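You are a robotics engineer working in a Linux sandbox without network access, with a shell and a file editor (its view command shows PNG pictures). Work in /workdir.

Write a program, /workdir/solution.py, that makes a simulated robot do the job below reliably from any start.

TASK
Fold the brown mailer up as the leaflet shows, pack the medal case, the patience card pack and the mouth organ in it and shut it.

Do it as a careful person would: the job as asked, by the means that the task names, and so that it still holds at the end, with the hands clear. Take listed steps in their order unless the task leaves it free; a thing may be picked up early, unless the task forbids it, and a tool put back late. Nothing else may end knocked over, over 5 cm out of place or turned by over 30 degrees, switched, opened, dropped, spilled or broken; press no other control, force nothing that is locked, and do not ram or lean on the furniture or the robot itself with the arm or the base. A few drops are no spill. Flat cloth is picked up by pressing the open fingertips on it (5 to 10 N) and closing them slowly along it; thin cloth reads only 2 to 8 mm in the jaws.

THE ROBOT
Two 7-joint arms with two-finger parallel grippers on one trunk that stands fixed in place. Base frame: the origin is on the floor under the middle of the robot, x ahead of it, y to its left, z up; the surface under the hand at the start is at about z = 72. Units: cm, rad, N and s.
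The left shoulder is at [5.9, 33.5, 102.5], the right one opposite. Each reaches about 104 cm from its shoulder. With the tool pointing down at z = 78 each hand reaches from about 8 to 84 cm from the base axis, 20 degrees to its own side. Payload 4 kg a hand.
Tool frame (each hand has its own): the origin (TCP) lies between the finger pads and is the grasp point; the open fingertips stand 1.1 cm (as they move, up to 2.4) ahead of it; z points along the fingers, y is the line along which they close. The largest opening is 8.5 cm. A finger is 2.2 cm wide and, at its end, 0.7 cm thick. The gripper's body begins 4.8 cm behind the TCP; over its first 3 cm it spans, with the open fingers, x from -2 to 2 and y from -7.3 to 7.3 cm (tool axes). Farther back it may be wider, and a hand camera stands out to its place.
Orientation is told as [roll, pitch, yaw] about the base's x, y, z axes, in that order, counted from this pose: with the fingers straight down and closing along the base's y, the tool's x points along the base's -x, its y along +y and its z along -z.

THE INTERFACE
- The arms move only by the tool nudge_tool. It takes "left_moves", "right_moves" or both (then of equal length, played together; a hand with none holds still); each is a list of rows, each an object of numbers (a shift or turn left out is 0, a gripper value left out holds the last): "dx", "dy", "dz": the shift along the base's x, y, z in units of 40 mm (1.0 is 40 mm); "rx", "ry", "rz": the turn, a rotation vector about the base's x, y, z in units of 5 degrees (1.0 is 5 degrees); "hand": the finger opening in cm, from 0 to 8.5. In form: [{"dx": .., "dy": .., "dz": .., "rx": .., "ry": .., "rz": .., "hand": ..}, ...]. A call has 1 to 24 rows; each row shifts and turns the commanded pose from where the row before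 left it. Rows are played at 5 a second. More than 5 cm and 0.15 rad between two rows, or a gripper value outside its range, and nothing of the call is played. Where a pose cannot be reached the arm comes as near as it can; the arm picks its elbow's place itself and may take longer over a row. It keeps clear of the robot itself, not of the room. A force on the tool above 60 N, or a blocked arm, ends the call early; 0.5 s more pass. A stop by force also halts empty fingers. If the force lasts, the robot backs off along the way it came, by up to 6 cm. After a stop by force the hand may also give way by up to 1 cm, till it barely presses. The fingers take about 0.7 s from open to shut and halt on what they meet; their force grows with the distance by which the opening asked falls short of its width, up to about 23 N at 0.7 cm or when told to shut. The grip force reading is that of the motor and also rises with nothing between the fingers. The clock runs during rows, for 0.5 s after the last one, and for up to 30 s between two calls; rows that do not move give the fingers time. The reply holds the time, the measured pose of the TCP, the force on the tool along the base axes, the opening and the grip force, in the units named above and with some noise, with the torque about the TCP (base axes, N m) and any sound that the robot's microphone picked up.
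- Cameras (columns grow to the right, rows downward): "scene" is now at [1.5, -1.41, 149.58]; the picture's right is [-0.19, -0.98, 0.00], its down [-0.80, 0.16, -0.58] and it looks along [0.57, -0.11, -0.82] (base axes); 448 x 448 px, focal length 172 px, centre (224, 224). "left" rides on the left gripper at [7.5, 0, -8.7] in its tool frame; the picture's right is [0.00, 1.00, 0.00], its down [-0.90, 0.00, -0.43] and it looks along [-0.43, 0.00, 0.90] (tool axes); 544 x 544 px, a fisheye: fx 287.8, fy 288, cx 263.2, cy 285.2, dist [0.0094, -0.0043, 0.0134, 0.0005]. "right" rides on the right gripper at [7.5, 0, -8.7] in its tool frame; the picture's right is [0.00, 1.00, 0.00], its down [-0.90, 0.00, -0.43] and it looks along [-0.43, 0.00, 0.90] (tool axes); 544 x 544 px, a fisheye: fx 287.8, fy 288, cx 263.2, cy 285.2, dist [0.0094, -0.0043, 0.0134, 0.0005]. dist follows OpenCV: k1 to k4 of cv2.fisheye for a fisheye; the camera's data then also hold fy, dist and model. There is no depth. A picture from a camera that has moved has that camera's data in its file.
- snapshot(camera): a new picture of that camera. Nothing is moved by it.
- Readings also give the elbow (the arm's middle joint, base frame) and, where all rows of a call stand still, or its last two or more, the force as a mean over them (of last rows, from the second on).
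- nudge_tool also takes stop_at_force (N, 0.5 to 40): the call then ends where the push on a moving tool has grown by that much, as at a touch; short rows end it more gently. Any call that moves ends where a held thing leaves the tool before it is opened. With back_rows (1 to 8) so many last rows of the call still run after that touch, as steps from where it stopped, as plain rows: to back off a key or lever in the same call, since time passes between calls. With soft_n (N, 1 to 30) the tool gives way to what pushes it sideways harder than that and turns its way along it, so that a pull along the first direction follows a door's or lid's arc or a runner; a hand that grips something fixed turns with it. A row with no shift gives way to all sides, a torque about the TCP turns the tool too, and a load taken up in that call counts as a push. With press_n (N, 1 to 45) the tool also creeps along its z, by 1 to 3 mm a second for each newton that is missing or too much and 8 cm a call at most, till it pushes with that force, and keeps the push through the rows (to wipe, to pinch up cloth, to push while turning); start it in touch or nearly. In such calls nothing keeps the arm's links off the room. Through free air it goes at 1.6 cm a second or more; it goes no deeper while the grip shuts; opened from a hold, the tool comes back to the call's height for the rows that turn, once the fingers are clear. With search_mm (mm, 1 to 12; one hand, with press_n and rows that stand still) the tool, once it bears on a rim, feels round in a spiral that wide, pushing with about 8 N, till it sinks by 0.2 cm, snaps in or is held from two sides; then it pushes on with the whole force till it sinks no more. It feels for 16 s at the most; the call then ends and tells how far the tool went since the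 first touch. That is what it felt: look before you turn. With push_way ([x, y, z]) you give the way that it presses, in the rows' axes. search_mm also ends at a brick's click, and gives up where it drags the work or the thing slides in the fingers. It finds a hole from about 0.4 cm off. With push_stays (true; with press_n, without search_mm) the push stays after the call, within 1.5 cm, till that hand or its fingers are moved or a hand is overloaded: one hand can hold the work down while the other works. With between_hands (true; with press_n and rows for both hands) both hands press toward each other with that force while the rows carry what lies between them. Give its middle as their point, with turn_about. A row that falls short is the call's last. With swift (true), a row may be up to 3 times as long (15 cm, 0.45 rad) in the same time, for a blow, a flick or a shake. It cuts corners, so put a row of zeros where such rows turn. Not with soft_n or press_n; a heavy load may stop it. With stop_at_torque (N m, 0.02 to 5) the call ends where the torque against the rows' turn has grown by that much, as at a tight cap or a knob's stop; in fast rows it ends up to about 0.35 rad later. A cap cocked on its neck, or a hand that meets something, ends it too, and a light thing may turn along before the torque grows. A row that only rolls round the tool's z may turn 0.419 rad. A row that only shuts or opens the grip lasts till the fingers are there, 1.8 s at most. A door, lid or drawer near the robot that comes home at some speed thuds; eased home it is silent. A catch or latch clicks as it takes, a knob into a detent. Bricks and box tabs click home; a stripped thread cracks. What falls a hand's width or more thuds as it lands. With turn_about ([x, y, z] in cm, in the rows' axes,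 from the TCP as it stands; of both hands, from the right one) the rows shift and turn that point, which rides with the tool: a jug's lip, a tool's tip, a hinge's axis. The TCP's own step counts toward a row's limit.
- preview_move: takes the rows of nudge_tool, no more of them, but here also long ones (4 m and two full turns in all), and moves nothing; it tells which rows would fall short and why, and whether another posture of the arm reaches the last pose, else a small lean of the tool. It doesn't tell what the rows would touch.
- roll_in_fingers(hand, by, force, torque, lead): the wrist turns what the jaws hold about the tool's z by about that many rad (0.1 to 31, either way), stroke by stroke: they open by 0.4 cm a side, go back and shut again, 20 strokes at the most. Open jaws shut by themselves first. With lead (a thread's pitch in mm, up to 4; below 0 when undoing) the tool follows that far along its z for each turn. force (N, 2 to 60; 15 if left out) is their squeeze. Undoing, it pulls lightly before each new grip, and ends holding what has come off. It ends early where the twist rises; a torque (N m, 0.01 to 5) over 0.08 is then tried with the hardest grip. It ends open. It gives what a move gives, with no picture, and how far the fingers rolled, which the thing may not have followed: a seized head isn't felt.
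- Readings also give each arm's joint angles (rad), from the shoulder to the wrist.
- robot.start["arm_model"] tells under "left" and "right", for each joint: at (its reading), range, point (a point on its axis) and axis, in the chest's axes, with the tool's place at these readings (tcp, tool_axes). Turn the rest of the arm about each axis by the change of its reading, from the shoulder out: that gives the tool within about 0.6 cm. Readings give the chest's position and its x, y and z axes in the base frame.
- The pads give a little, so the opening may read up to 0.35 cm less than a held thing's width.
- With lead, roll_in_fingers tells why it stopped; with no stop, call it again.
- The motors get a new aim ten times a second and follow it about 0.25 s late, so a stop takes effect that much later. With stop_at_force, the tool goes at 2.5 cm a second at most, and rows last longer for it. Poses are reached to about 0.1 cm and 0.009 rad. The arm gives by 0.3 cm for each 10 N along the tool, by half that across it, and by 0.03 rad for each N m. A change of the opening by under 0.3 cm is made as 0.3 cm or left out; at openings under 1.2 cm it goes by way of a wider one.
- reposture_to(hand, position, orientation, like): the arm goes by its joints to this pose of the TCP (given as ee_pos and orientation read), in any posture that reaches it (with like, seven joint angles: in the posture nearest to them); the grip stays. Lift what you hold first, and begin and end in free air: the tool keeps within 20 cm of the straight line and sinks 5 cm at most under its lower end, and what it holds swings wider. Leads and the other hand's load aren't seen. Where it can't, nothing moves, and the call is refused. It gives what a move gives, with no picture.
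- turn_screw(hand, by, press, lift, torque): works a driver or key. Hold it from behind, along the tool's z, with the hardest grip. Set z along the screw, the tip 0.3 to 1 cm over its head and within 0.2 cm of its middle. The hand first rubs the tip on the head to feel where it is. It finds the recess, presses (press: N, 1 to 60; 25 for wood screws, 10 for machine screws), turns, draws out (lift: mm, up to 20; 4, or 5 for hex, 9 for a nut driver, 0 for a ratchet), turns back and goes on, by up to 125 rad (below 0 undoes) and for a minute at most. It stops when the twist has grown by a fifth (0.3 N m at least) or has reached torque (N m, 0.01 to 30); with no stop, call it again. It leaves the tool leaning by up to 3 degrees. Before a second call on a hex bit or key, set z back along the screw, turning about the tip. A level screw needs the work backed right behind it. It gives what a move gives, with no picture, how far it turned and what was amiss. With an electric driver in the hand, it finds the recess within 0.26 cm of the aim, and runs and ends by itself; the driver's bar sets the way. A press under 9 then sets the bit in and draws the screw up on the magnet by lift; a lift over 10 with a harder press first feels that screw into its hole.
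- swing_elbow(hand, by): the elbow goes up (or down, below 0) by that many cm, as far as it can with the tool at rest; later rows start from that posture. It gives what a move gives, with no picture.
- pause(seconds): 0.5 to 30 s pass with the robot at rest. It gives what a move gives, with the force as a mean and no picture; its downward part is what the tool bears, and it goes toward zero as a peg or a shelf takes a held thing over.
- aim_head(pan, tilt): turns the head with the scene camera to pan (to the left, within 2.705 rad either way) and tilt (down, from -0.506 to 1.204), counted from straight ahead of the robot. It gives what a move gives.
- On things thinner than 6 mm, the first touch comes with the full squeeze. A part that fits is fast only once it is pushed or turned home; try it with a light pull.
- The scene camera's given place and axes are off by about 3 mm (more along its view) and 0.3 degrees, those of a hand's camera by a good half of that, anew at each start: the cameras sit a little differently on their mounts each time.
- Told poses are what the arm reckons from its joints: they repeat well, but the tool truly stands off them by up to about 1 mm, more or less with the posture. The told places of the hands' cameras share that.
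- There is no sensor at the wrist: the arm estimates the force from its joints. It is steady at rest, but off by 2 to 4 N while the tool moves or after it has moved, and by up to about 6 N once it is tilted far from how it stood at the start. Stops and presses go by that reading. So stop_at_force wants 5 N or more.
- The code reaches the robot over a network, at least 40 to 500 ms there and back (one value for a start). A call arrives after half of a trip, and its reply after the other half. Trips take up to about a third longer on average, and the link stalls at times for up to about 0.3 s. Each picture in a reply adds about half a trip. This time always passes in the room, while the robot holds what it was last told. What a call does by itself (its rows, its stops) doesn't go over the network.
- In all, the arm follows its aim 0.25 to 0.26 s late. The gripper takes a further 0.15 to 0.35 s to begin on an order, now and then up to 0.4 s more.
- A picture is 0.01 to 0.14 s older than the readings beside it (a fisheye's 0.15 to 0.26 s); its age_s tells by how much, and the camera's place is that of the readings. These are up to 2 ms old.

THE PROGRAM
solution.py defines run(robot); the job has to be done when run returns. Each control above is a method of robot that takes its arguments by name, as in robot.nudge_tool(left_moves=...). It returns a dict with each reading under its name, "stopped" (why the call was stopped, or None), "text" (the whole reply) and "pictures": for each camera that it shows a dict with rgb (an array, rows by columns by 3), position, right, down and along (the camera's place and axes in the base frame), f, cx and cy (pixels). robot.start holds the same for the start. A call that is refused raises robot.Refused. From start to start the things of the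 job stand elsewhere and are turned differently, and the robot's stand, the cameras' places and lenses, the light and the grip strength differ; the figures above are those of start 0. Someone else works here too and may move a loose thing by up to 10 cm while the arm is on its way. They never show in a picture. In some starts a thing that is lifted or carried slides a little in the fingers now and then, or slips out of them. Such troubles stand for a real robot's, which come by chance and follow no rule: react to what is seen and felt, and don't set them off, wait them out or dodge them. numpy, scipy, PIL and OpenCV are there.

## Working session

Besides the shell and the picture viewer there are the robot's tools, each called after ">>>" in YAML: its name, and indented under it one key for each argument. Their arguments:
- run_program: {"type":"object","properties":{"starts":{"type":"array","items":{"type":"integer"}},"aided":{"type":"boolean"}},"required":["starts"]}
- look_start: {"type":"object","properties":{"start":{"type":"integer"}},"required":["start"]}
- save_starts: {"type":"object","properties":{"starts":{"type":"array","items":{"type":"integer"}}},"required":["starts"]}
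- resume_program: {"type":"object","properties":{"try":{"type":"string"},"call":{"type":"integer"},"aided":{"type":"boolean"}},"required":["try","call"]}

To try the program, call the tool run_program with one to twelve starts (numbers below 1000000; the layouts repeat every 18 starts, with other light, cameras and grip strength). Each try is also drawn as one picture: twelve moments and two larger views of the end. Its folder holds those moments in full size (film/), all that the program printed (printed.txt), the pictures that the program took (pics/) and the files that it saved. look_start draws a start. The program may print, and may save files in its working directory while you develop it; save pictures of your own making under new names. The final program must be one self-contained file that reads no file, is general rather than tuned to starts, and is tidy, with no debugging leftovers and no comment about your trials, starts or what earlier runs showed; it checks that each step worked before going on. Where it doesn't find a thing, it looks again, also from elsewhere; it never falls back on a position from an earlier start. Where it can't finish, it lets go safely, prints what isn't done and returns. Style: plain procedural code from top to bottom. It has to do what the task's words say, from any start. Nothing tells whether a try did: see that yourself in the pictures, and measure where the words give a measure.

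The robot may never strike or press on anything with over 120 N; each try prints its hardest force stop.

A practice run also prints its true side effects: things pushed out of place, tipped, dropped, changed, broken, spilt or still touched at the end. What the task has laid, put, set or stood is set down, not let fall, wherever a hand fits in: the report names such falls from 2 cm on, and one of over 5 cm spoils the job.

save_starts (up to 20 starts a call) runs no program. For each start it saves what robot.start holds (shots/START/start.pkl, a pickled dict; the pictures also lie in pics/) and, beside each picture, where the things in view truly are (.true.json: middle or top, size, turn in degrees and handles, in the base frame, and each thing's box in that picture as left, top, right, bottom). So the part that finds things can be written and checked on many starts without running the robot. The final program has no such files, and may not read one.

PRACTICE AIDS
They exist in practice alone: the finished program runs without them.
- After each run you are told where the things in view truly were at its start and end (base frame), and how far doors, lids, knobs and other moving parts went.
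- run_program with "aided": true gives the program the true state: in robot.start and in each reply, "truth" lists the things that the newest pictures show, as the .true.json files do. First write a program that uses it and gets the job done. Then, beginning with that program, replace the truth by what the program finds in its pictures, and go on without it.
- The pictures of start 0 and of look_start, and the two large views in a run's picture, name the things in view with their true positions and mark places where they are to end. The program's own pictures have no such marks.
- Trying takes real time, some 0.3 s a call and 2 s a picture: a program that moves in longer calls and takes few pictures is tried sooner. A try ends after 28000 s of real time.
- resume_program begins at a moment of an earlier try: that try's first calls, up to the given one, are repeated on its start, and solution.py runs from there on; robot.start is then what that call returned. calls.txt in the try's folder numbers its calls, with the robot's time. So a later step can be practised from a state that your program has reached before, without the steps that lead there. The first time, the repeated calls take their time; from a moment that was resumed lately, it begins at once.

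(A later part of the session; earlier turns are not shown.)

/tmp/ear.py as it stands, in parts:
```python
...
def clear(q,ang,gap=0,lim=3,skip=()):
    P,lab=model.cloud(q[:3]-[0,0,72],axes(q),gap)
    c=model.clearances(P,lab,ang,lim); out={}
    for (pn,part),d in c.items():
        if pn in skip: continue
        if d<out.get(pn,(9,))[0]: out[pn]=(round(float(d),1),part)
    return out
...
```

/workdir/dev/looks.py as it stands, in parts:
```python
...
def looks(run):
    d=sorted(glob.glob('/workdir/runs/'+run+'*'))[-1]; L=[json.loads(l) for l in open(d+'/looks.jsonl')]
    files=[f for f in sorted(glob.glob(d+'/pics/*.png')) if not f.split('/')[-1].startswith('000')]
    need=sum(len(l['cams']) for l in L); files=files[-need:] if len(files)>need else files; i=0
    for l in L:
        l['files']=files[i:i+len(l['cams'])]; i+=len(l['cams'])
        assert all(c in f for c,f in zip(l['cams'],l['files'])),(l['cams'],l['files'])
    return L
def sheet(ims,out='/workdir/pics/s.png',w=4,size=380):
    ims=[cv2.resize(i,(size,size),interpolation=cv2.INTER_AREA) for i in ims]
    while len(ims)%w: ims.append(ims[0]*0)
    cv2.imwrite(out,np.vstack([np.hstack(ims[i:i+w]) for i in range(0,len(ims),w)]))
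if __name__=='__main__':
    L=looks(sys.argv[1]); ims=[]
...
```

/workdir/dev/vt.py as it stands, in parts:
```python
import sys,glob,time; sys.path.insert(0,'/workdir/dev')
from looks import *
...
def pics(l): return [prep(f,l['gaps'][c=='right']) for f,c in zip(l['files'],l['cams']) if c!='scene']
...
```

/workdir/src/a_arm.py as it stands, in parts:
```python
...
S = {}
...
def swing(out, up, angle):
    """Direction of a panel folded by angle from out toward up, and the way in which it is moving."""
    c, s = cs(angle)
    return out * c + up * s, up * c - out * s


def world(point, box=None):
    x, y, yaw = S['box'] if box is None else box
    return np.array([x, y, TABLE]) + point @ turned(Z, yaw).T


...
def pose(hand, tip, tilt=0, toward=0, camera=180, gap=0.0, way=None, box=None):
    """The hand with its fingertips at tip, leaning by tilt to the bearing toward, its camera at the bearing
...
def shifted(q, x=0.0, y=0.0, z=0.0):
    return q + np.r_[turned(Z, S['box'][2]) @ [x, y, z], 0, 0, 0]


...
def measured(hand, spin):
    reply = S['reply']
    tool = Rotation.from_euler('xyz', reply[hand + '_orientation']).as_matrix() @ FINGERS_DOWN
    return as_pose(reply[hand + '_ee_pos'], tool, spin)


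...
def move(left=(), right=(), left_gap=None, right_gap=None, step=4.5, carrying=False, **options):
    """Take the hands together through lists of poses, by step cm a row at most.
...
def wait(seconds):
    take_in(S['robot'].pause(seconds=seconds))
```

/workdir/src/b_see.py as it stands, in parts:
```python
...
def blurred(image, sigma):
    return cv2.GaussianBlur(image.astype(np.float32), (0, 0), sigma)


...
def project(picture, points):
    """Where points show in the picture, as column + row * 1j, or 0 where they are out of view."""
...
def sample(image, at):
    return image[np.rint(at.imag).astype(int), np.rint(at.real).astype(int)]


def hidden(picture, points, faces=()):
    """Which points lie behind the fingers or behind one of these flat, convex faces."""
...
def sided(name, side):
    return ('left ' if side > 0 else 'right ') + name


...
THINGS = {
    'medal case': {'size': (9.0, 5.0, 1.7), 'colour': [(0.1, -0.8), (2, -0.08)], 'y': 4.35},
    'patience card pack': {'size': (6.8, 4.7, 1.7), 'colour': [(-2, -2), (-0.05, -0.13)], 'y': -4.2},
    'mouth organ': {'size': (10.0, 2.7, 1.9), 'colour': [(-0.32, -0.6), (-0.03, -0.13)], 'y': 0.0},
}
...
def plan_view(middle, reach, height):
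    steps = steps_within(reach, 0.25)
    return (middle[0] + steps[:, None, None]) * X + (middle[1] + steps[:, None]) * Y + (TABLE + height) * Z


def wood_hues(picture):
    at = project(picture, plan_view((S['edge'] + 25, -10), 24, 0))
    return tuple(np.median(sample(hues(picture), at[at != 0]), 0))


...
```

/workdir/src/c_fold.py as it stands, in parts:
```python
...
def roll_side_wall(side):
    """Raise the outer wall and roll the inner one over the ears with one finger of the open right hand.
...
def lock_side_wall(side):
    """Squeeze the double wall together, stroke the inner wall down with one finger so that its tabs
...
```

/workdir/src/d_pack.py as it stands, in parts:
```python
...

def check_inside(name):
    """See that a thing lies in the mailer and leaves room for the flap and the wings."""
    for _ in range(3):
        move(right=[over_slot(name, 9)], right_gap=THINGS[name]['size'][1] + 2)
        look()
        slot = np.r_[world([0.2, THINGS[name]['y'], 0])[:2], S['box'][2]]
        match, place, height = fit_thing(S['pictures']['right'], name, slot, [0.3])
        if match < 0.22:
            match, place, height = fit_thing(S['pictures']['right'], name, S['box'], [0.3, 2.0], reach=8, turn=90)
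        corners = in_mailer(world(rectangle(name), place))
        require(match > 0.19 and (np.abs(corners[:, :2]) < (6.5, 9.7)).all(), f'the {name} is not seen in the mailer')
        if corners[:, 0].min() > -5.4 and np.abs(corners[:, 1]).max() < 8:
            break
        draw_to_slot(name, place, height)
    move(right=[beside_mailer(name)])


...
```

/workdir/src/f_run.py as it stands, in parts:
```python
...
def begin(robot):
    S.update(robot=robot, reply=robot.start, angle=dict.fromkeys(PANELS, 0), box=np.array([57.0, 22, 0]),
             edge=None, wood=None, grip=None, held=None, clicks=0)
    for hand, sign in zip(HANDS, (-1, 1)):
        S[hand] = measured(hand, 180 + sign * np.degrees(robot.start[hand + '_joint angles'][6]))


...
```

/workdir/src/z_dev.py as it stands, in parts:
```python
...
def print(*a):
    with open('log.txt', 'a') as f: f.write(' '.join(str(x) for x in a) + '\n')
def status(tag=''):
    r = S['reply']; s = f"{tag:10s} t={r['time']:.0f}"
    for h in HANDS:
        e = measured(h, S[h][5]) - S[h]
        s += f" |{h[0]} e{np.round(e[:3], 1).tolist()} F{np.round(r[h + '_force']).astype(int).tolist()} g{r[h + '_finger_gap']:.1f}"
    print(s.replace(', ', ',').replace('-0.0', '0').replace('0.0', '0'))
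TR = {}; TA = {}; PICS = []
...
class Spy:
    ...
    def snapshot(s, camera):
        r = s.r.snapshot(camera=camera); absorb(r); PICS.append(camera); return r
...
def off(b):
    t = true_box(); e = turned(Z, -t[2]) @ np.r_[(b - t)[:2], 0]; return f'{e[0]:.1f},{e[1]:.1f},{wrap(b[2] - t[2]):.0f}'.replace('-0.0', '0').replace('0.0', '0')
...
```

```bash
cd /workdir; head -40 runs/057_start10/log.txt | cut -c1-120; echo; grep -v '^  \[attempt\|take_front' runs/057_start13/log.txt | head -16| cut -c1-160; echo; sed -n '/fold_side_wall/,/stand_for/p' runs/057_start11/log.txt | cut -c1-200
```

```text
  [find_blank] 20s [57.8, 9.6, 19.0] was 3.3,12.0,-19 saw -0.1,-0.2,-1 m .02 .11 
  [find_blank] 40s [57.8, 9.6, 19.0] was -0.1,-0.2,-1 saw -0.2,-0.2,-1 m .11 .11 
  [shove] 65s [48.7, 11.1, 16.0] was -0.1,-0.3,0 saw -0.2,-0.1,-1 m .14 .14 
  [shove] 90s [47.4, 12.9, 13.0] was 0.1,0,-0 saw -0.1,-0.1,-1 m .15 .15 
  [shove] 110s [46.8, 13.9, 11.0] was 0.1,-0.1,0 saw -0.2,-0.2,-0 m .15 .15 
  [shove] 129s [46.3, 14.7, 10.0] was -0.1,0,-0 saw -0.2,-0.2,-1 m .14 .14 
  [shove] 146s [45.7, 15.6, 8.0] was 0,-0.1,0 saw -0.1,-0.3,-0 m .15 .15 
  [shove] 165s [45.1, 16.4, 6.0] was 0.1,-0.1,1 saw -0.1,-0.3,0 m .14 .14 
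  [shove] 185s [44.7, 17.4, 5.0] was -0.1,-0.2,0 saw -0.2,-0.2,-1 m .15 .15 
  [shove] 203s [44.2, 18.2, 3.0] was 0,0,0 saw -0.1,-0.2,-0 m .14 .14 
Try 1 failed: the blank could not be brought to the table's edge.
  [attempt] 228s [44.2, 18.2, 3.0] was -0.1,-0.2,-0 saw 0,0.1,0 m .18 .18 FW=0>1 
  [shove] 256s [43.9, 19.5, 2.0] was 0,-0.1,0 saw 0,0.1,0 m .17 .17 
  [shove] 279s [43.6, 20.7, 1.0] was 0,-0.1,0 saw 0,0.1,0 m .18 .18 
  [shove] 302s [43.3, 21.8, 1.0] was 0.1,0.1,-0 saw 0.1,0.1,-0 m .18 .18 
  [shove] 325s [42.9, 22.4, 5.0] was 0.2,0,-0 saw 0,0.1,-0 m .18 .18 
  [shove] 347s [42.5, 23.5, 4.0] was 0,0,-0 saw 0,0,-0 m .18 .18 
  [shove] 365s [42.1, 24.0, 8.0] was 0.1,0,0 saw 0.1,0.1,-0 m .19 .19 
  [shove] 383s [41.5, 24.5, 12.0] was 0.3,0,-0 saw 0.1,0,0 m .18 .18 
  [shove] 402s [40.9, 24.9, 16.0] was 0.3,0,0 saw 0.2,0,1 m .17 .17 
Try 2 failed: the blank could not be brought to the table's edge.
  [attempt] 420s [40.9, 24.9, 16.0] was 0.2,0,1 saw 0.1,0,1 m .17 .17 FW=0>-1 
  [shove] 446s [40.0, 25.1, 20.0] was 0.6,0.1,1 saw -0.1,0.2,-0 m .19 .19 
  [shove] 465s [39.2, 25.2, 24.0] was 0.4,0.3,0 saw 0,0.1,0 m .18 .18 
  [shove] 485s [38.4, 25.3, 29.0] was 0.4,0.2,-1 saw 0.1,0.2,-0 m .18 .18 
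  [shove] 504s [37.5, 25.4, 32.0] was 0.6,0.2,1 saw 0.1,0.1,1 m .19 .19 
NOTE shove ['left hand out of reach, approached as far as the arm can: row 8 (row 8: joint 4, 7 at its end (1 is at the 
NOTE shove ['left hand out of reach, approached as far as the arm can: row 1 (row 1: joint 4 at its end (1 is at the sho
  [shove] 536s [37.9, 24.4, 33.0] was 0,0.1,0 saw 0,0.1,0 m .20 .20 
  [shove] 557s [38.5, 23.3, 35.0] was -0.1,0.3,-1 saw 0.1,0.1,0 m .21 
  [shove] 569s [39.0, 22.4, 36.0] was 0,0.1,0 saw 0.1,0,0 m .20 .20 
  [shove] 588s [39.5, 21.4, 37.0] was 0,0.1,0 saw 0,0.1,0 m .20 
Try 3 failed: the blank could not be brought to the table's edge.
  [attempt] 608s [39.5, 21.4, 37.0] was 0,0.1,0 saw 0.1,0.1,0 m .20 .20 FW=-0>-4 
  [shove] 639s [39.9, 20.4, 38.0] was 0.1,0.1,0 saw 0,0.2,0 m .20 .20 
  [shove] 658s [40.4, 19.5, 39.0] was -0.1,0.1,0 saw 0,0.2,-1 m .20 .20 
  [shove] 678s [40.8, 18.6, 39.0] was 0,0.1,0 saw 0,0.1,0 m .20 .20 
  [shove] 699s [41.3, 17.5, 40.0] was 0.1,0.2,0 saw -0.1,0.2,-0 m .20 .20 
  [shove] 724s [41.6, 17.0, 40.0] was -0.2,-0.3,1 saw 0,0.1,-0 m .20 .20 
  [shove] 749s [42.1, 16.0, 40.0] was 0,0.2,1 saw 0,0.2,0 m .20 .20 

  [find_blank] 20s [62.0, 27.9, 0.0] was -5.0,-5.9,0 saw 0.1,0.1,-0 m .02 .12 
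  [find_blank] 38s [62.0, 27.9, 0.0] was 0.1,0.1,-0 saw 0.1,0.2,-0 m .12 .12 
  [shove] 72s [48.1, 32.6, 30.0] was 0.9,1.0,-2 saw 0.1,0.3,-0 m .15 .15 
  [fold_front_wall] 112s [48.9, 33.2, 26.0] was -0.9,0.1,4 saw 0.2,-0.1,0 m .19 .19 FW=82>82 
  [fold_back_wall] 128s [57.5, 27.0, 135.0] was 0,0,0 saw 0.3,0,0 m .17 .17 FW=82>79 
  [fold_back_wall] 158s [57.6, 27.1, 135.0] was 0.2,0.1,0 saw 0,0,0 m .17 .17 BW=73>74 
  [fold_ear] 181s [57.4, 27.0, 135.0] was -0.1,-0.1,0 saw -0.3,-0.1,0 m .19 BW=68>69 LFE=86>85 
  [fold_ear] 197s [57.5, 27.1, 135.0] was -0.1,0.1,0 saw -0.3,0.6,-0 m .21 BW=63>62 LBE=81>87 
  [fold_ear] 225s [54.6, 28.1, 312.0] was 0,-0.1,0 saw -0.4,0.1,1 m .21 BW=63>63 RFE=85>83 
  [fold_ear] 242s [54.6, 28.1, 312.0] was 0,-0.1,0 saw -0.3,-0.5,0 m .20 BW=61>62 RBE=84>84 
  [fold_side_wall] 256s [54.5, 28.7, 312.0] was 0.5,-0.5,0 saw -0.2,-0.5,-0 m .16 
FAILED a side wall has not clicked home t=277 |l e[0,0,0] F[-1,-3,2] g0.3 |r e[-0.1,0,-0.1] F[0,1,-3] g0
Try 1 failed: a side wall has not clicked home.
  [fold_side_wall] 342s [54.3, 28.3, 313.0] was 0.4,-0.1,-1 saw -0.2,0.1,-2 m .15 
FAILED a side wall has not clicked home t=366 |l e[0,0,0] F[-1,-3,2] g0.3 |r e[-0.1,-0.1,0.1] F[-2,0,-5] g0
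Try 2 failed: a side wall has not clicked home.

  [fold_side_wall] 268s [54.2, 28.3, 312.0] was 0.5,0.1,0 saw 0.2,-0.2,-0 m .15 
NOTE lock_side_wall ['heard: click, click']
  [fold_side_wall] 292s [54.3, 28.3, 312.0] was 0.3,-0.2,-0 saw -0.1,-0.1,-0 m .18 ROW=90>90 
  [take_front_wall] 316s [54.4, 28.2, 312.0] was -0.1,-0.1,-0 saw 0.3,-0.2,-0 m .28 
  [fold_side_wall] 329s [54.1, 27.8, 135.0] was 0.1,-0.1,0 saw 0.4,-0.2,-0 m .22 
NOTE lock_side_wall ['heard: click, click', 'stopped in row 1 (right hand): the held thing left the tool; the commanded pose is now the measured one']
FAILED a side wall has not clicked home t=354 |l e[-0.1,-0.1,0] F[-1,1,0] g0.3 |r e[0,0,0] F[1,-1,1] g0
Try 1 failed: a side wall has not clicked home.
  [attempt] 380s [53.9, 27.7, 135.0] was 0.2,-0.4,-0 saw 0.3,0.2,0 m .25 BW=89>90 
  [take_front_wall] 396s [53.9, 27.7, 135.0] was 0.3,0.2,0 saw 0.6,-0.4,0 m .28 
  [fold_side_wall] 404s [54.1, 27.8, 135.0] was 0.1,-0.1,0 saw 0.3,-0.3,0 m .20 
  [fold_side_wall] 427s [54.1, 27.8, 135.0] was 0.3,-0.3,0 saw 0.3,-0.3,0 m .19 LOW=0>81 
  [stand_for_packing] 444s [49.0, 19.9, -1.0] was 0.1,0.1,1 saw 0.5,-0.1,1 m .25 
```

```bash
cd /workdir; awk '$2>326 && $2<356' runs/057_start11/calls.txt | tr '\n' ';'; echo; awk '$2>250 && $2<280' runs/057_start13/calls.txt | tr '\n' ';'; echo;  awk '$2>555' runs/057_start9/calls.txt | tr '\n' ';'; grep -h edge runs/057_start{13,9,8}/log.txt; python3 - <<'E'
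import json
for l in open('runs/057_start13/looks.jsonl'):
    d=json.loads(l)
    if d['tag']=='fold_side_wall': print(d['time'],d['guess'],d['box'],{k:v for k,v in d['angle'].items() if 'right' in k or 'wall' in k}); break
E
```

```text
125 326.4 s nudge_tool;126 328.3 s nudge_tool;127 329.4 s pause;128 329.6 s snapshot;129 329.9 s snapshot;130 334.5 s nudge_tool;131 337.2 s nudge_tool;132 340.1 s nudge_tool;133 341.7 s nudge_tool;134 343.1 s nudge_tool;135 344.2 s nudge_tool;136 345.1 s nudge_tool;137 346.4 s nudge_tool;138 347.7 s nudge_tool;139 349.0 s nudge_tool;140 350.3 s nudge_tool;141 352.3 s nudge_tool;142 354.4 s nudge_tool;
88 251.3 s nudge_tool;89 253.0 s nudge_tool;90 254.4 s nudge_tool;91 255.5 s pause;92 255.7 s snapshot;93 255.9 s snapshot;94 259.4 s nudge_tool;95 262.0 s nudge_tool;96 264.8 s nudge_tool;97 265.9 s nudge_tool;98 267.3 s nudge_tool;99 268.6 s nudge_tool;100 270.0 s nudge_tool;101 271.3 s nudge_tool;102 272.5 s nudge_tool;103 273.8 s nudge_tool;104 275.8 s nudge_tool;105 277.1 s nudge_tool;
261 556.2 s nudge_tool;262 562.2 s reposture_to;263 563.3 s pause;264 563.5 s snapshot;265 563.6 s snapshot;266 569.0 s nudge_tool;267 574.3 s nudge_tool;268 577.1 s nudge_tool;269 579.5 s nudge_tool;270 583.1 s pause;271 584.2 s pause;272 584.3 s snapshot;273 584.5 s snapshot;edge 40.00000000000017 cpu 108
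edge 39.90000000000017 cpu 105
edge 40.20000000000017 cpu 71
255.5 [54.50000000000017, 28.0, 312.0] [54.5, 28.7, 312.0] {'front wall': 82.6, 'right front ear': 84.6, 'right outer wall': 0.0, 'right wall top': -0.0, 'right inner wall': -0.0, 'back wall': 87.7, 'left outer wall': 0.1, 'right back ear': 84.2, 'left wall top': 0.8, 'left inner wall': -0.0, 'right wing': 0.1}
```

View /workdir/runs/057_start9/film.png

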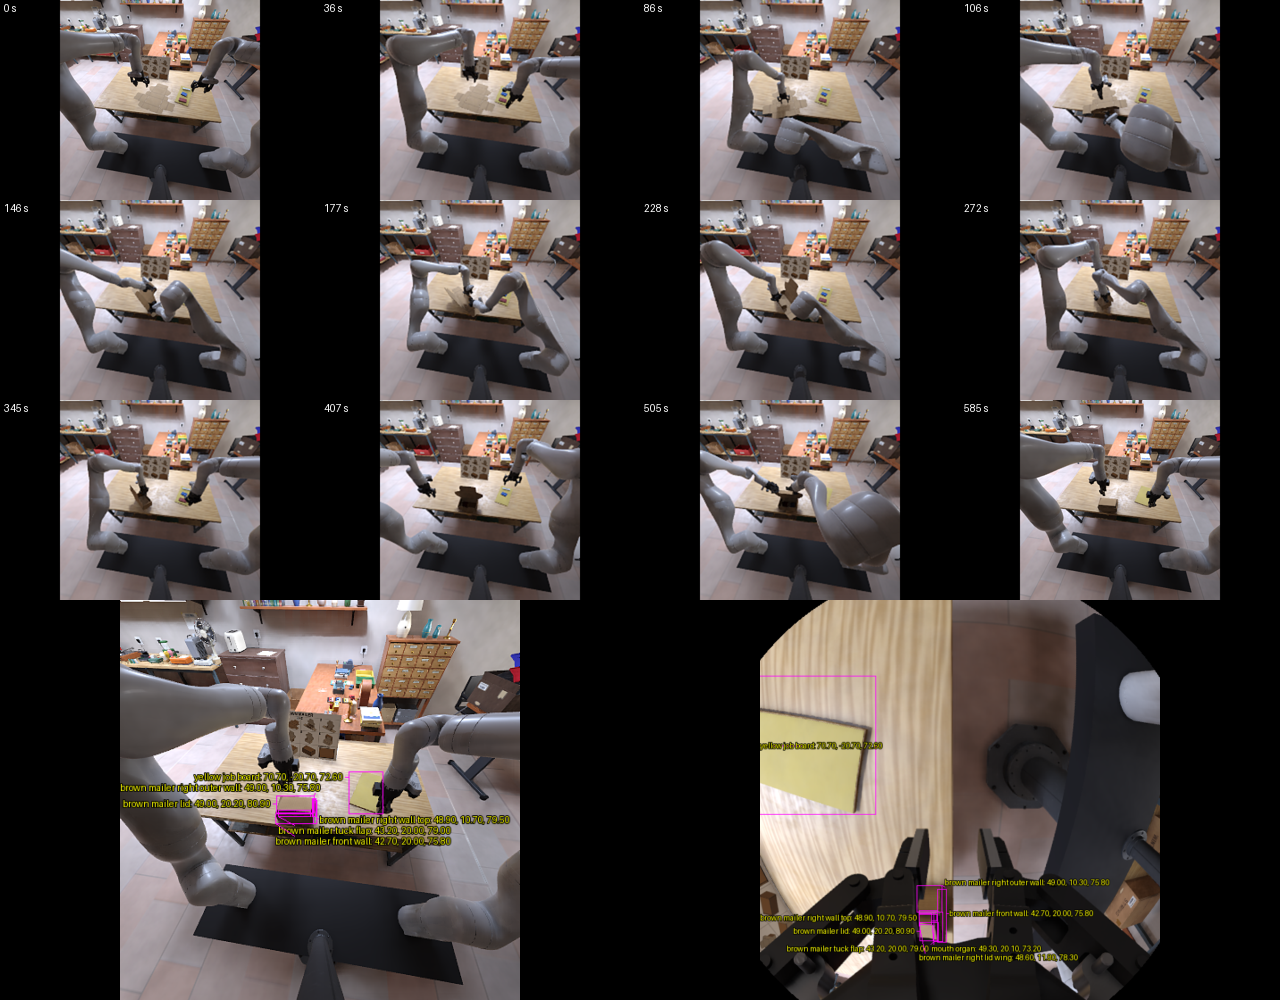

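```bash
cd /workdir; cat > /tmp/pk.txt <<'E'
def pk(tag, cam='right'):
    r = S['robot'].snapshot(camera=cam)
    PICS.clear(); seen = {t['name'].replace('brown mailer ', ''): t.get('now') for t in r['truth']}
    status(f"{tag} {[seen.get(n) for n in N]} {off(S['box']) if 'brown mailer' in TR else ''}")
E
cat - /tmp/pk.txt > /tmp/b.txt <<'E'
begin(robot)
S['edge'] = 39.9; S['box'] = np.array([49.5, 20.2, 2.])
S['left'] = measured('left', 100); S['right'] = measured('right', 90)
N = ('lid', 'tuck flap', 'left lid wing', 'right lid wing', 'back wall', 'front wall')
E
cat >> /tmp/b.txt <<'E'
gap = 4.6
def on_top(lid):
    along, down = swing(X, Z, 180 - lid)
    return pose('left', np.array([5.95, 0, 7.45]) + 7.9 * along - 0.15 * down - gap / 2 * X, camera=90, gap=gap)
pk('start', 'left')
for lid in (22, 10, 5, 0, -2):
    print(move(left=[on_top(lid)], step=0.7, stop_at_force=20)); pk(f'lid{lid}', 'left')
for z in (0.5, 0.5, 0.5, 0.5, 2, 5):
    move(left=[shifted(S['left'], z=z)]); pk('up', 'left')
wait(3); pk('end', 'left')
E
./mk < /tmp/b.txt
```

```text
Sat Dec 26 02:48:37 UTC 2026
```

>>> resume_program:
  try: "057_start9"
  call: 267
  aided: true

```text
start 9: the program ran to its end; ended at 592 s after 25 calls; force stops 0; side effects: none; picture: runs/058_start9/film.png
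truly, at the start (base frame, cm): brown mailer middle [56.6, 16.0, 72.1], turned -105.0 degrees; medal case middle [61.2, -18.1, 74.0], turned 77.0 degrees; brown mailer inside top [57.0, 15.9, 72.3], turned -105.0 degrees; patience card pack middle [70.9, -20.2, 74.0], turned 63.0 degrees; mouth organ middle [79.8, -23.5, 74.1], turned 79.0 degrees; brown mailer front wall middle [47.4, 18.4, 72.1], turned to 0.0 degrees (shut 90.0, open 0.0); brown mailer left front ear middle [50.6, 30.1, 72.1], turned to -0.0 degrees (shut 90.0, open 0.0); brown mailer left outer wall middle [60.0, 29.0, 72.1], turned to -0.0 degrees (shut 90.0, open 0.0); brown mailer left wall top middle [61.1, 32.9, 72.1], turned to 0.0 degrees (shut 90.0, open 0.0); brown mailer right front ear middle [44.4, 6.6, 72.1], turned to -0.0 degrees (shut 90.0, open 0.0); brown mailer left inner wall middle [62.1, 36.7, 72.1], turned to 0.0 degrees (shut 90.0, open 0.0); brown mailer back wall middle [65.8, 13.5, 72.1], turned to -0.0 degrees (shut 90.0, open 0.0); brown mailer right inner wall middle [51.1, -4.7, 72.1], turned to 0.0 degrees (shut 90.0, open 0.0); brown mailer left back ear middle [68.8, 25.3, 72.1], turned to 0.0 degrees (shut 90.0, open 0.0); brown mailer right outer wall middle [53.1, 2.9, 72.1], turned to -0.0 degrees (shut 90.0, open 0.0); yellow job board middle [70.7, -20.7, 72.6], turned 73.0 degrees
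truly, at the end (base frame, cm): brown mailer lid middle [48.7, 20.0, 79.2], turned to 91.3 degrees (shut 90.0, open 0.0); brown mailer front wall middle [42.8, 19.8, 75.8], turned to 89.4 degrees (shut 90.0, open 0.0); brown mailer tuck flap middle [43.1, 19.8, 75.7], turned to 88.3 degrees (shut 90.0, open 0.0); brown mailer left wall top middle [48.4, 29.6, 79.5], turned to 83.2 degrees (shut 90.0, open 0.0); brown mailer right wall top middle [49.0, 10.5, 79.5], turned to 83.3 degrees (shut 90.0, open 0.0); brown mailer left lid wing middle [48.6, 28.5, 76.5], turned to 95.9 degrees (shut 90.0, open 0.0); brown mailer back wall middle [54.5, 20.2, 75.8], turned to 91.0 degrees (shut 90.0, open 0.0); brown mailer left inner wall middle [48.4, 29.2, 75.9], turned to 96.2 degrees (shut 90.0, open 0.0); brown mailer right inner wall middle [49.0, 10.9, 75.9], turned to 96.1 degrees (shut 90.0, open 0.0); brown mailer left outer wall middle [48.4, 29.9, 75.8], turned to 89.7 degrees (shut 90.0, open 0.0); brown mailer right outer wall middle [49.0, 10.2, 75.8], turned to 89.7 degrees (shut 90.0, open 0.0); yellow job board middle [70.7, -20.7, 72.6], turned 73.0 degrees
truly, parts that move: brown mailer front wall turns from 90 (shut) to 0 (open) degrees: 0 at the start, 0 to 147.3 on the way, 89.4 at the end; brown mailer left front ear turns from 90 (shut) to 0 (open) degrees: -0 at the start, -27.9 to 145.4 on the way, 89.5 at the end; brown mailer left outer wall turns from 90 (shut) to 0 (open) degrees: -0 at the start, -0.1 to 90 on the way, 89.7 at the end; brown mailer left wall top turns from 90 (shut) to 0 (open) degrees: 0 at the start, 0 to 98.7 on the way, 83.2 at the end; brown mailer right front ear turns from 90 (shut) to 0 (open) degrees: -0 at the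 start, -27.9 to 149.1 on the way, 89.5 at the end; brown mailer left inner wall turns from 90 (shut) to 0 (open) degrees: 0 at the start, 0 to 108.7 on the way, 96.2 at the end; brown mailer back wall turns from 90 (shut) to 0 (open) degrees: -0 at the start, -0 to 134.5 on the way, 91 at the end; brown mailer right inner wall turns from 90 (shut) to 0 (open) degrees: 0 at the start, 0 to 108.3 on the way, 96.1 at the end
```

```bash
cd /workdir; cat runs/058*/log.txt | sed 's/|r e.*//' | cut -c1-200; cat - /tmp/pk.txt > /tmp/b.txt <<'E'
begin(robot)
side = -1
S['edge'] = 40; S['box'] = np.array([54.5, 28.7, 312.]); S['box'][:2] = world([0.08, -0.5, 0])[:2]; S['grip'] = 'flap'
S['left'] = measured('left', 170); S['right'] = measured('right', 312)
N = tuple(sided(n, side) for n in ('outer wall', 'wall top', 'inner wall', 'back ear', 'front ear')) + ('front wall', 'back wall')
E
cat >> /tmp/b.txt <<'E'
_move = move
def mv(right=(), **k):
    if len(right) == 11:
        for i in range(0, 11, 2): _move(right=right[i:i + 2], **k); pk(f'r{i}')
    else: _move(right=right, **k); pk('m')
globals()['move'] = mv
roll_side_wall(side)
lock_side_wall(side)
E
./mk < /tmp/b.txt
```

```text
start [58.6,114.5,96.0,96.8,90.7,90] -0.2,0,0 t=574 |l e[0,0,0] F[-1,-1,10] g4.6 
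True
lid22 [60.7,114.5,95.9,96.8,91.1,90] 0.8,0.1,0 t=576 |l e[0.4,0,0.1] F[6,0,8] g4.4 
True
lid10 [70.8,113.0,95.9,96.8,91.0,90] 0.8,0.1,0 t=577 |l e[0.3,0,0.5] F[-1,0,20] g4.4 
True
lid5 [77.4,108.5,95.9,96.8,90.1,90] 0.8,0.1,0 t=578 |l e[0.2,0,0.5] F[-3,0,21] g4.5 
True
lid0 [91.2,88.5,95.9,96.8,91.0,89.3] 0.8,0.2,0 t=580 |l e[0,0,-0.2] F[1,-2,7] g4.6 
True
lid-2 [91.3,88.3,95.9,96.8,91.0,89.4] 0.8,0.2,0 t=581 |l e[0,0,0] F[-1,-1,13] g4.6 
up [91.3,88.3,95.9,96.8,91.0,89.4] 0.8,0.2,0 t=582 |l e[0,0,-0.5] F[1,-2,3] g4.6 
up [91.3,88.3,95.9,96.8,91.0,89.4] 0.8,0.2,0 t=583 |l e[-0.1,0,-0.4] F[0,-1,-2] g4.6 
up [91.3,88.3,95.9,96.8,91.0,89.4] 0.8,0.2,0 t=584 |l e[0,0,-0.4] F[1,-2,-2] g4.6 
up [91.3,88.3,95.9,96.8,91.0,89.4] 0.8,0.2,0 t=585 |l e[0,0,-0.4] F[0,-2,-1] g4.6 
up [91.3,88.3,95.9,96.8,91.0,89.4] 0.8,0.2,0 t=586 |l e[-0.1,0,-0.5] F[2,0,-2] g4.6 
up [91.3,88.3,95.9,96.8,91.0,89.4] 0.8,0.2,0 t=588 |l e[0,0.1,-0.4] F[2,-2,-1] g4.6 
end [91.3,88.3,95.9,96.8,91.0,89.4] 0.8,0.2,0 t=591 |l e[0,0.1,-0.5] F[2,-2,-1] g4.6 
edge 39.9 cpu 2
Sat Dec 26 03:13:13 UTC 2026
```

>>> resume_program:
  try: "057_start13"
  call: 93
  aided: true

```text
start 13: the program ran to its end; ended at 283 s after 34 calls; force stops 0; side effects: post box flap is still touched; picture: runs/059_start13/film.png
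truly, at the start (base frame, cm): brown mailer middle [62.0, 27.9, 72.1], turned -90.0 degrees; medal case middle [68.6, -22.4, 74.0], turned -147.0 degrees; brown mailer inside top [62.4, 27.9, 72.3], turned -90.0 degrees; patience card pack middle [63.1, -14.3, 74.0], turned -161.0 degrees; mouth organ middle [59.0, -5.7, 74.1], turned -145.0 degrees; yellow job board middle [63.6, -14.0, 72.6], turned -151.0 degrees; brown mailer front wall middle [52.5, 27.9, 72.1], turned to 0.0 degrees (shut 90.0, open 0.0); brown mailer right front ear middle [52.6, 15.8, 72.1], turned to -0.0 degrees (shut 90.0, open 0.0); brown mailer right outer wall middle [62.0, 14.4, 72.1], turned to -0.0 degrees (shut 90.0, open 0.0); brown mailer right wall top middle [62.0, 10.4, 72.1], turned to 0.0 degrees (shut 90.0, open 0.0); brown mailer left front ear middle [52.7, 40.0, 72.1], turned to -0.0 degrees (shut 90.0, open 0.0); brown mailer right inner wall middle [62.0, 6.5, 72.1], turned to 0.0 degrees (shut 90.0, open 0.0); brown mailer back wall middle [71.6, 27.9, 72.1], turned to -0.0 degrees (shut 90.0, open 0.0); brown mailer left outer wall middle [62.1, 41.4, 72.1], turned to -0.0 degrees (shut 90.0, open 0.0); brown mailer right back ear middle [71.4, 15.7, 72.1], turned to 0.0 degrees (shut 90.0, open 0.0); brown mailer left wall top middle [62.1, 45.4, 72.1], turned to 0.0 degrees (shut 90.0, open 0.0)
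truly, at the end (base frame, cm): brown mailer middle [54.4, 28.9, 72.2], turned -138.0 degrees; medal case middle [68.6, -22.4, 74.0], turned -147.0 degrees; brown mailer inside top [54.6, 28.6, 72.3], turned -138.0 degrees; patience card pack middle [63.1, -14.3, 74.0], turned -161.0 degrees; mouth organ middle [59.0, -5.7, 74.1], turned -145.0 degrees; brown mailer tuck flap middle [58.8, 24.0, 94.2], turned to 1.4 degrees (shut 90.0, open 0.0); brown mailer right lid wing middle [50.2, 16.4, 85.2], turned to 0.1 degrees (shut 90.0, open 0.0); brown mailer lid middle [58.7, 24.1, 85.2], turned to 1.2 degrees (shut 90.0, open 0.0); brown mailer right wall top middle [47.3, 22.5, 79.6], turned to 74.1 degrees (shut 90.0, open 0.0); brown mailer left lid wing middle [67.2, 31.7, 85.2], turned to 0.1 degrees (shut 90.0, open 0.0); brown mailer right inner wall middle [47.6, 22.7, 76.1], turned to 105.1 degrees (shut 90.0, open 0.0); brown mailer right outer wall middle [47.1, 22.3, 75.8], turned to 89.8 degrees (shut 90.0, open 0.0); brown mailer right front ear middle [44.8, 25.2, 76.0], turned to 89.5 degrees (shut 90.0, open 0.0); brown mailer right back ear middle [49.6, 19.9, 75.8], turned to 89.5 degrees (shut 90.0, open 0.0); brown mailer back wall middle [58.4, 24.3, 75.8], turned to 87.2 degrees (shut 90.0, open 0.0); brown mailer left back ear middle [64.0, 32.9, 75.8], turned to 81.1 degrees (shut 90.0, open 0.0)
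truly, parts that move: brown mailer front wall turns from 90 (shut) to 0 (open) degrees: 0 at the start, 0 to 141.6 on the way, 83 at the end; brown mailer right front ear turns from 90 (shut) to 0 (open) degrees: -0 at the start, -13.5 to 146.7 on the way, 89.5 at the end; brown mailer right outer wall turns from 90 (shut) to 0 (open) degrees: -0 at the start, -0 to 90.3 on the way, 89.8 at the end; brown mailer right wall top turns from 90 (shut) to 0 (open) degrees: 0 at the start, 0 to 76.5 on the way, 74.1 at the end; brown mailer left front ear turns from 90 (shut) to 0 (open) degrees: -0 at the start, -13.5 to 149.1 on the way, 86 at the end; brown mailer right inner wall turns from 90 (shut) to 0 (open) degrees: 0 at the start, 0 to 110.9 on the way, 105.1 at the end; brown mailer back wall turns from 90 (shut) to 0 (open) degrees: -0 at the start, -0 to 134.3 on the way, 87.2 at the end; brown mailer left outer wall turns from 90 (shut) to 0 (open) degrees: -0 at the start, -0.1 to 0.2 on the way, 0 at the end
```

```bash
cd /workdir; cat runs/059*/log.txt | head -20 | cut -c1-200
```

```text
m [0,0,0,84.2,84.5,None,87.6] 0.1,-0.5,0 t=259 |l e[0,0,0] F[1,-2,1] g0.3 |r e[-0.1,0,0] F[-2,3,-5] g6.0
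m [81.9,6.8,6.1,88.6,87.9,82.0,87.3] 0.2,-0.6,0 t=262 |l e[0,0,0] F[2,-2,2] g0.3 |r e[0,0,0] F[-3,2,-5] g6.0
r0 [90.3,13.3,11.6,90,90.1,82.0,87.3] 0.1,-0.6,0 t=263 |l e[0.1,0,0] F[2,-2,3] g0.3 |r e[-0.1,0,0] F[-5,1,-4] g6.0
r2 [90.3,46.3,11.9,90,90.1,82.0,87.3] 0.2,-0.7,0 t=264 |l e[0,0,0] F[2,-2,3] g0.3 |r e[-0.1,0,0] F[-3,0,-3] g6.0
r4 [90.3,68.0,21.2,90,90,82.1,87.3] 0.2,-0.7,0 t=265 |l e[0,0,0] F[2,-2,3] g0.3 |r e[0,0,0.2] F[-1,1,-1] g6.0
r6 [90.3,71.1,51.5,89.9,89.9,82.5,87.3] 0.2,-0.6,0 t=267 |l e[0,0,0] F[1,-2,2] g0.3 |r e[0,0.1,0.1] F[0,2,0] g6.0
r8 [90,74.4,79.6,89.6,89.6,82.8,87.3] 0.1,-0.4,0 t=268 |l e[0,0,0] F[0,-4,2] g0.3 |r e[0,0,0.1] F[1,2,-2] g6.0
r10 [89.0,76.3,88.4,89.4,89.3,82.9,87.3] 0.1,-0.4,0 t=269 |l e[0,0,0] F[0,-4,2] g0.3 |r e[0,0,0] F[0,2,-3] g6.0
m [88.9,76.5,85.1,89.4,89.3,83.0,87.3] 0.1,-0.4,0 t=270 |l e[0,0,0] F[0,-4,2] g0.3 |r e[0,0,0] F[0,1,-2] g5.1
m [90,69.1,110.9,89.6,89.6,82.9,87.4] 0.1,-0.4,0 t=272 |l e[0,-0.1,0] F[-1,-4,3] g0.3 |r e[0,0,0.1] F[0,2,-3] g0.9
m [89.9,70.1,109.9,89.6,89.6,82.9,87.4] 0.1,0.1,-1 t=273 |l e[-0.1,-0.2,0.1] F[-4,-6,3] g0.3 |r e[0.2,0.2,0.2] F[5,6,-1] g1.7
m [89.8,73.3,106.6,89.5,89.5,82.9,87.4] 0.1,0.1,-1 t=275 |l e[-0.2,-0.3,0.1] F[-5,-6,3] g0.3 |r e[0.2,0.2,0.5] F[4,6,1] g1.6
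m [89.8,74.0,105.2,89.5,89.5,83.0,87.3] 0.2,-0.4,-1 t=276 |l e[0,0,0] F[-2,-4,2] g0.3 |r e[-0.1,0,0.1] F[-1,2,-1] g3.0
m [89.8,74.0,105.2,89.5,89.5,83.0,87.3] 0.3,-0.4,0 t=278 |l e[0.1,0,0] F[-1,-3,2] g0.3 |r e[0,0,0.1] F[-2,1,-4] g3.0
m [89.8,74.0,105.2,89.5,89.5,83.0,87.3] 0.3,-0.4,0 t=279 |l e[0.1,0,0] F[-1,-3,2] g0.3 |r e[0,0,0] F[-1,2,-4] g0
m [89.8,74.1,105.1,89.5,89.5,83.0,87.2] 0.3,-0.6,0 t=282 |l e[0.1,0,0] F[-1,-3,3] g0.3 |r e[-0.1,0,0] F[1,1,-6] g0
m [89.8,74.1,105.1,89.5,89.5,None,87.2] 0.3,-0.6,0 t=283 |l e[0.1,0,0] F[-1,-3,3] g0.3 |r e[-0.1,-0.1,-0.1] F[-3,1,-5] g0
FAILED a side wall has not clicked home t=283 |l e[0.1,0,0] F[-1,-3,3] g0.3 |r e[-0.1,-0.1,-0.1] F[-3,1,-5] g0
Traceback (most recent call last):
  File "solution.py", line 1209, in run
```

```bash
cd /workdir; python3 - <<'E'
import sys,glob,cv2; sys.path.insert(0,'dev')
from looks import sheet
f=sorted(glob.glob('runs/058*/pics/*left.png'))[-13:]
sheet([cv2.imread(f[i])[130:500,80:450] for i in (0,1,2,3)],w=4,size=480)
E
```

```text
(no output)
```

View /workdir/pics/s.png

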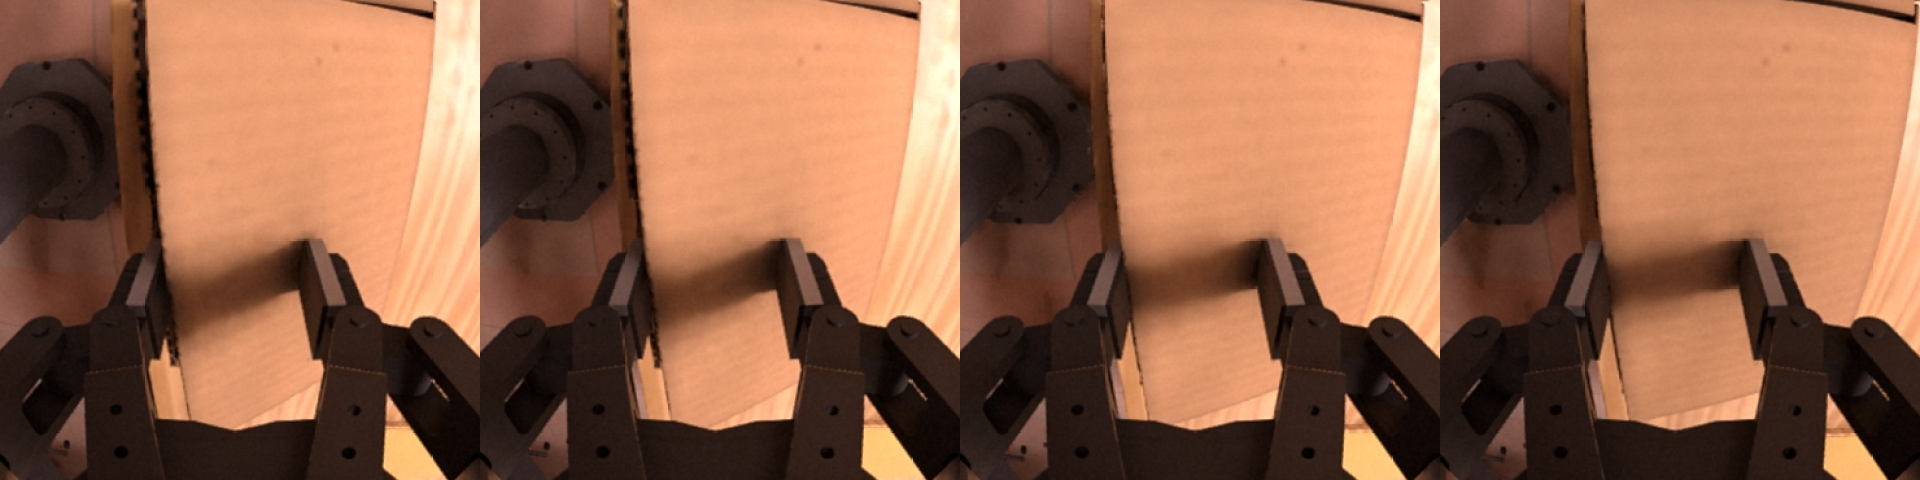

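```bash
cd /workdir; cat dev/vt.py | head -30; cat > /tmp/inbox.py <<'E'
import sys,glob; sys.path.insert(0,'/workdir/dev')
from vt import *
from looks import *
def recs():
    for d in sorted(glob.glob('/workdir/runs/0[45][579]_*')):
        try: L=looks(d.split('/')[-1])
        except Exception as e: continue
        if d.split('/')[-1] not in L[0]['files'][0].split('/')[-3:][0:1]: continue
        yield d.split('/')[-1],L
if __name__=='__main__':
    ims=[]
    for n,L in recs():
        C=[l for l in L if l['tag']=='check_inside']
        if len(C)>=3:
            im=cv2.imread(C[-1]['files'][1])[60:460,70:470].copy(); cv2.putText(im,n,(5,25),0,.8,(0,255,255),2); ims.append(im)
    print(len(ims)); sheet(ims,w=5,size=330)
E
python3 /tmp/inbox.py
```

```text
import sys,glob,time; sys.path.insert(0,'/workdir/dev')
from looks import *
G={}; exec(''.join(open(f).read() for f in sorted(glob.glob('/workdir/src/[a-f]_*.py'))),G); S=G['S']; globals().update({k:v for k,v in G.items() if k not in ('S','__builtins__')})
M=np.array([[0,1,0],[-.9,0,-.43],[-.43,0,.9]]); M=M/np.linalg.norm(M,axis=1)[:,None]
def prep(f,gap):
    p=loadpic(f); R=np.array([p['right'],p['down'],p['along']]).T@M; U,_,V=np.linalg.svd(R); R=U@V
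    S['reply']={'h_ee_pos':p['position']-R@[7.5,0,-8.7],'h_orientation':Rotation.from_matrix(R@FINGERS_DOWN).as_euler('xyz'),'h_finger_gap':gap}
    return prepared(p,'h')
def pics(l): return [prep(f,l['gaps'][c=='right']) for f,c in zip(l['files'],l['cams']) if c!='scene']
def overlay(p,box,outlines,faces,col=(0,255,0),im=None):
    im=np.ascontiguousarray(p['rgb'][:,:,::-1]) if im is None else im
    pts,_=visible_edges(p,box,outlines,faces,0.6)
    for z in project(p,world(pts,box)): im[int(z.imag):int(z.imag)+2,int(z.real):int(z.real)+2]=col
    return im
11
```

View /workdir/pics/s.png

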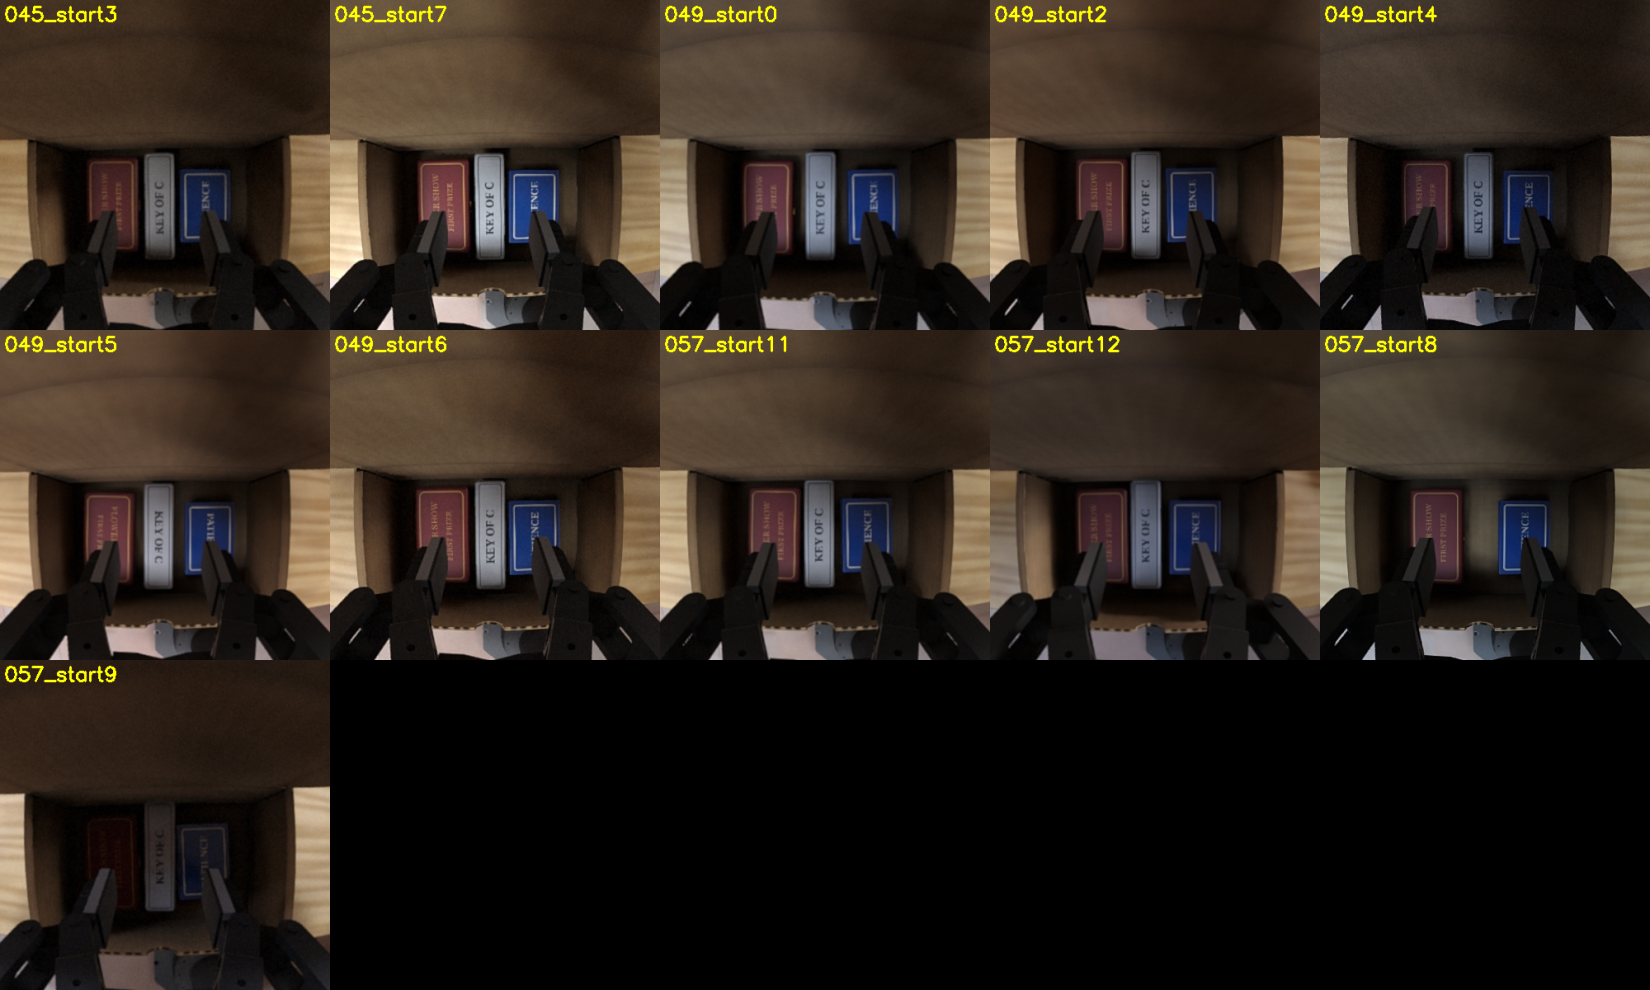

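```bash
cd /workdir; cat > /tmp/inbox2.py <<'E'
from inbox import *
np.set_printoptions(precision=2,suppress=True,linewidth=200)
def med(p,name,place,z):
    pts=world(plan_view((0,0),5,0).reshape(-1,3)[...]-[0,0,72],np.zeros(3))-[0,0,72]
    pts=pts[(np.abs(pts[:,:2])<np.array(THINGS[name]['size'][:2])/2-.4).all(1)]+[0,0,z]
    W=world(pts,place); W=W[~hidden(p,W)]; at=project(p,W)
    return np.median(sample(blurred(p['rgb'],1),at),0)
for n,L in recs():
    C=[l for l in L if l['tag']=='check_inside']
    if len(C)<3: continue
    first=[l for l in L if l['tag']=='medal case'][0]; S['edge']=40; wood=np.array(wood_hues(pics(first)[-1])); s=f'{n[4:]:8s}'
    for k,l in ((0,C[0]),(1,C[1]),(2,C[-1])):
        p=pics(l)[1]; S['box']=np.array(l['box'])
        for j,name in enumerate(THINGS):
            if (k,j) not in ((0,0),(0,1),(1,1),(1,2),(2,2)): continue
            c=med(p,name,np.r_[world([0.2,THINGS[name]['y'],0])[:2],S['box'][2]],2.1); h=-np.diff(np.log(c+1))-wood
            s+=f" |{name[:3]}{'+' if j<=k else '-'} {c[1]:3.0f} {h[0]:5.2f} {h[1]:5.2f}"
    print(s,wood)
E
cd /tmp; python3 inbox2.py
```

```text
start3   |med+  39  0.43 -0.30 |pat-  65  0.08  0.01 |pat+  34 -0.60 -0.95 |mou-  51  0.08 -0.00 |mou+  96 -0.17 -0.35 [0.18 0.34]
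start7   |med+  69  0.37 -0.30 |pat- 109  0.03 -0.03 |pat+  61 -0.69 -0.96 |mou-  98  0.04 -0.01 |mou+ 152 -0.17 -0.35 [0.14 0.3 ]
start0   |med+  65  0.40 -0.31 |pat- 109  0.04 -0.01 |pat+  49 -0.76 -0.98 |mou-  75  0.06 -0.01 |mou+ 123 -0.17 -0.31 [0.1  0.19]
start2   |med+  42  0.43 -0.28 |pat-  65  0.10  0.05 |pat+  32 -0.55 -0.93 |mou-  42  0.12 -0.00 |mou+  88 -0.13 -0.30 [0.13 0.23]
start4   |med+  42  0.46 -0.31 |pat-  77  0.07  0.04 |pat+  31 -0.73 -1.01 |mou-  45  0.07  0.02 |mou+  92 -0.17 -0.31 [0.09 0.15]
start5   |med+  53  0.40 -0.27 |pat-  84  0.08  0.05 |pat+  33 -0.61 -0.97 |mou-  50  0.13  0.03 |mou+ 124 -0.15 -0.31 [0.15 0.24]
start6   |med+  61  0.39 -0.30 |pat-  97  0.04  0.00 |pat+  47 -0.70 -1.00 |mou-  68  0.07  0.02 |mou+ 126 -0.16 -0.33 [0.16 0.28]
start11  |med+  50  0.41 -0.27 |pat-  78  0.07  0.05 |pat+  40 -0.59 -0.93 |mou-  57  0.09  0.03 |mou+ 113 -0.15 -0.30 [0.12 0.22]
start12  |med+  37  0.41 -0.40 |pat-  61 -0.00 -0.12 |pat+  31 -0.58 -1.08 |mou-  43 -0.01 -0.15 |mou+  88 -0.23 -0.44 [0.17 0.27]
start8   |med+  48  0.41 -0.31 |pat-  82  0.05  0.03 |pat+  43 -0.78 -0.98 |mou-  60  0.05  0.03 |mou+  62  0.06  0.00 [0.04 0.18]
start9   |med+   7  1.15 -0.03 |pat-  26  0.34  0.31 |pat+  22 -0.11 -0.53 |mou-  13  0.38  0.37 |mou+  41  0.04 -0.13 [0.12 0.19]
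```

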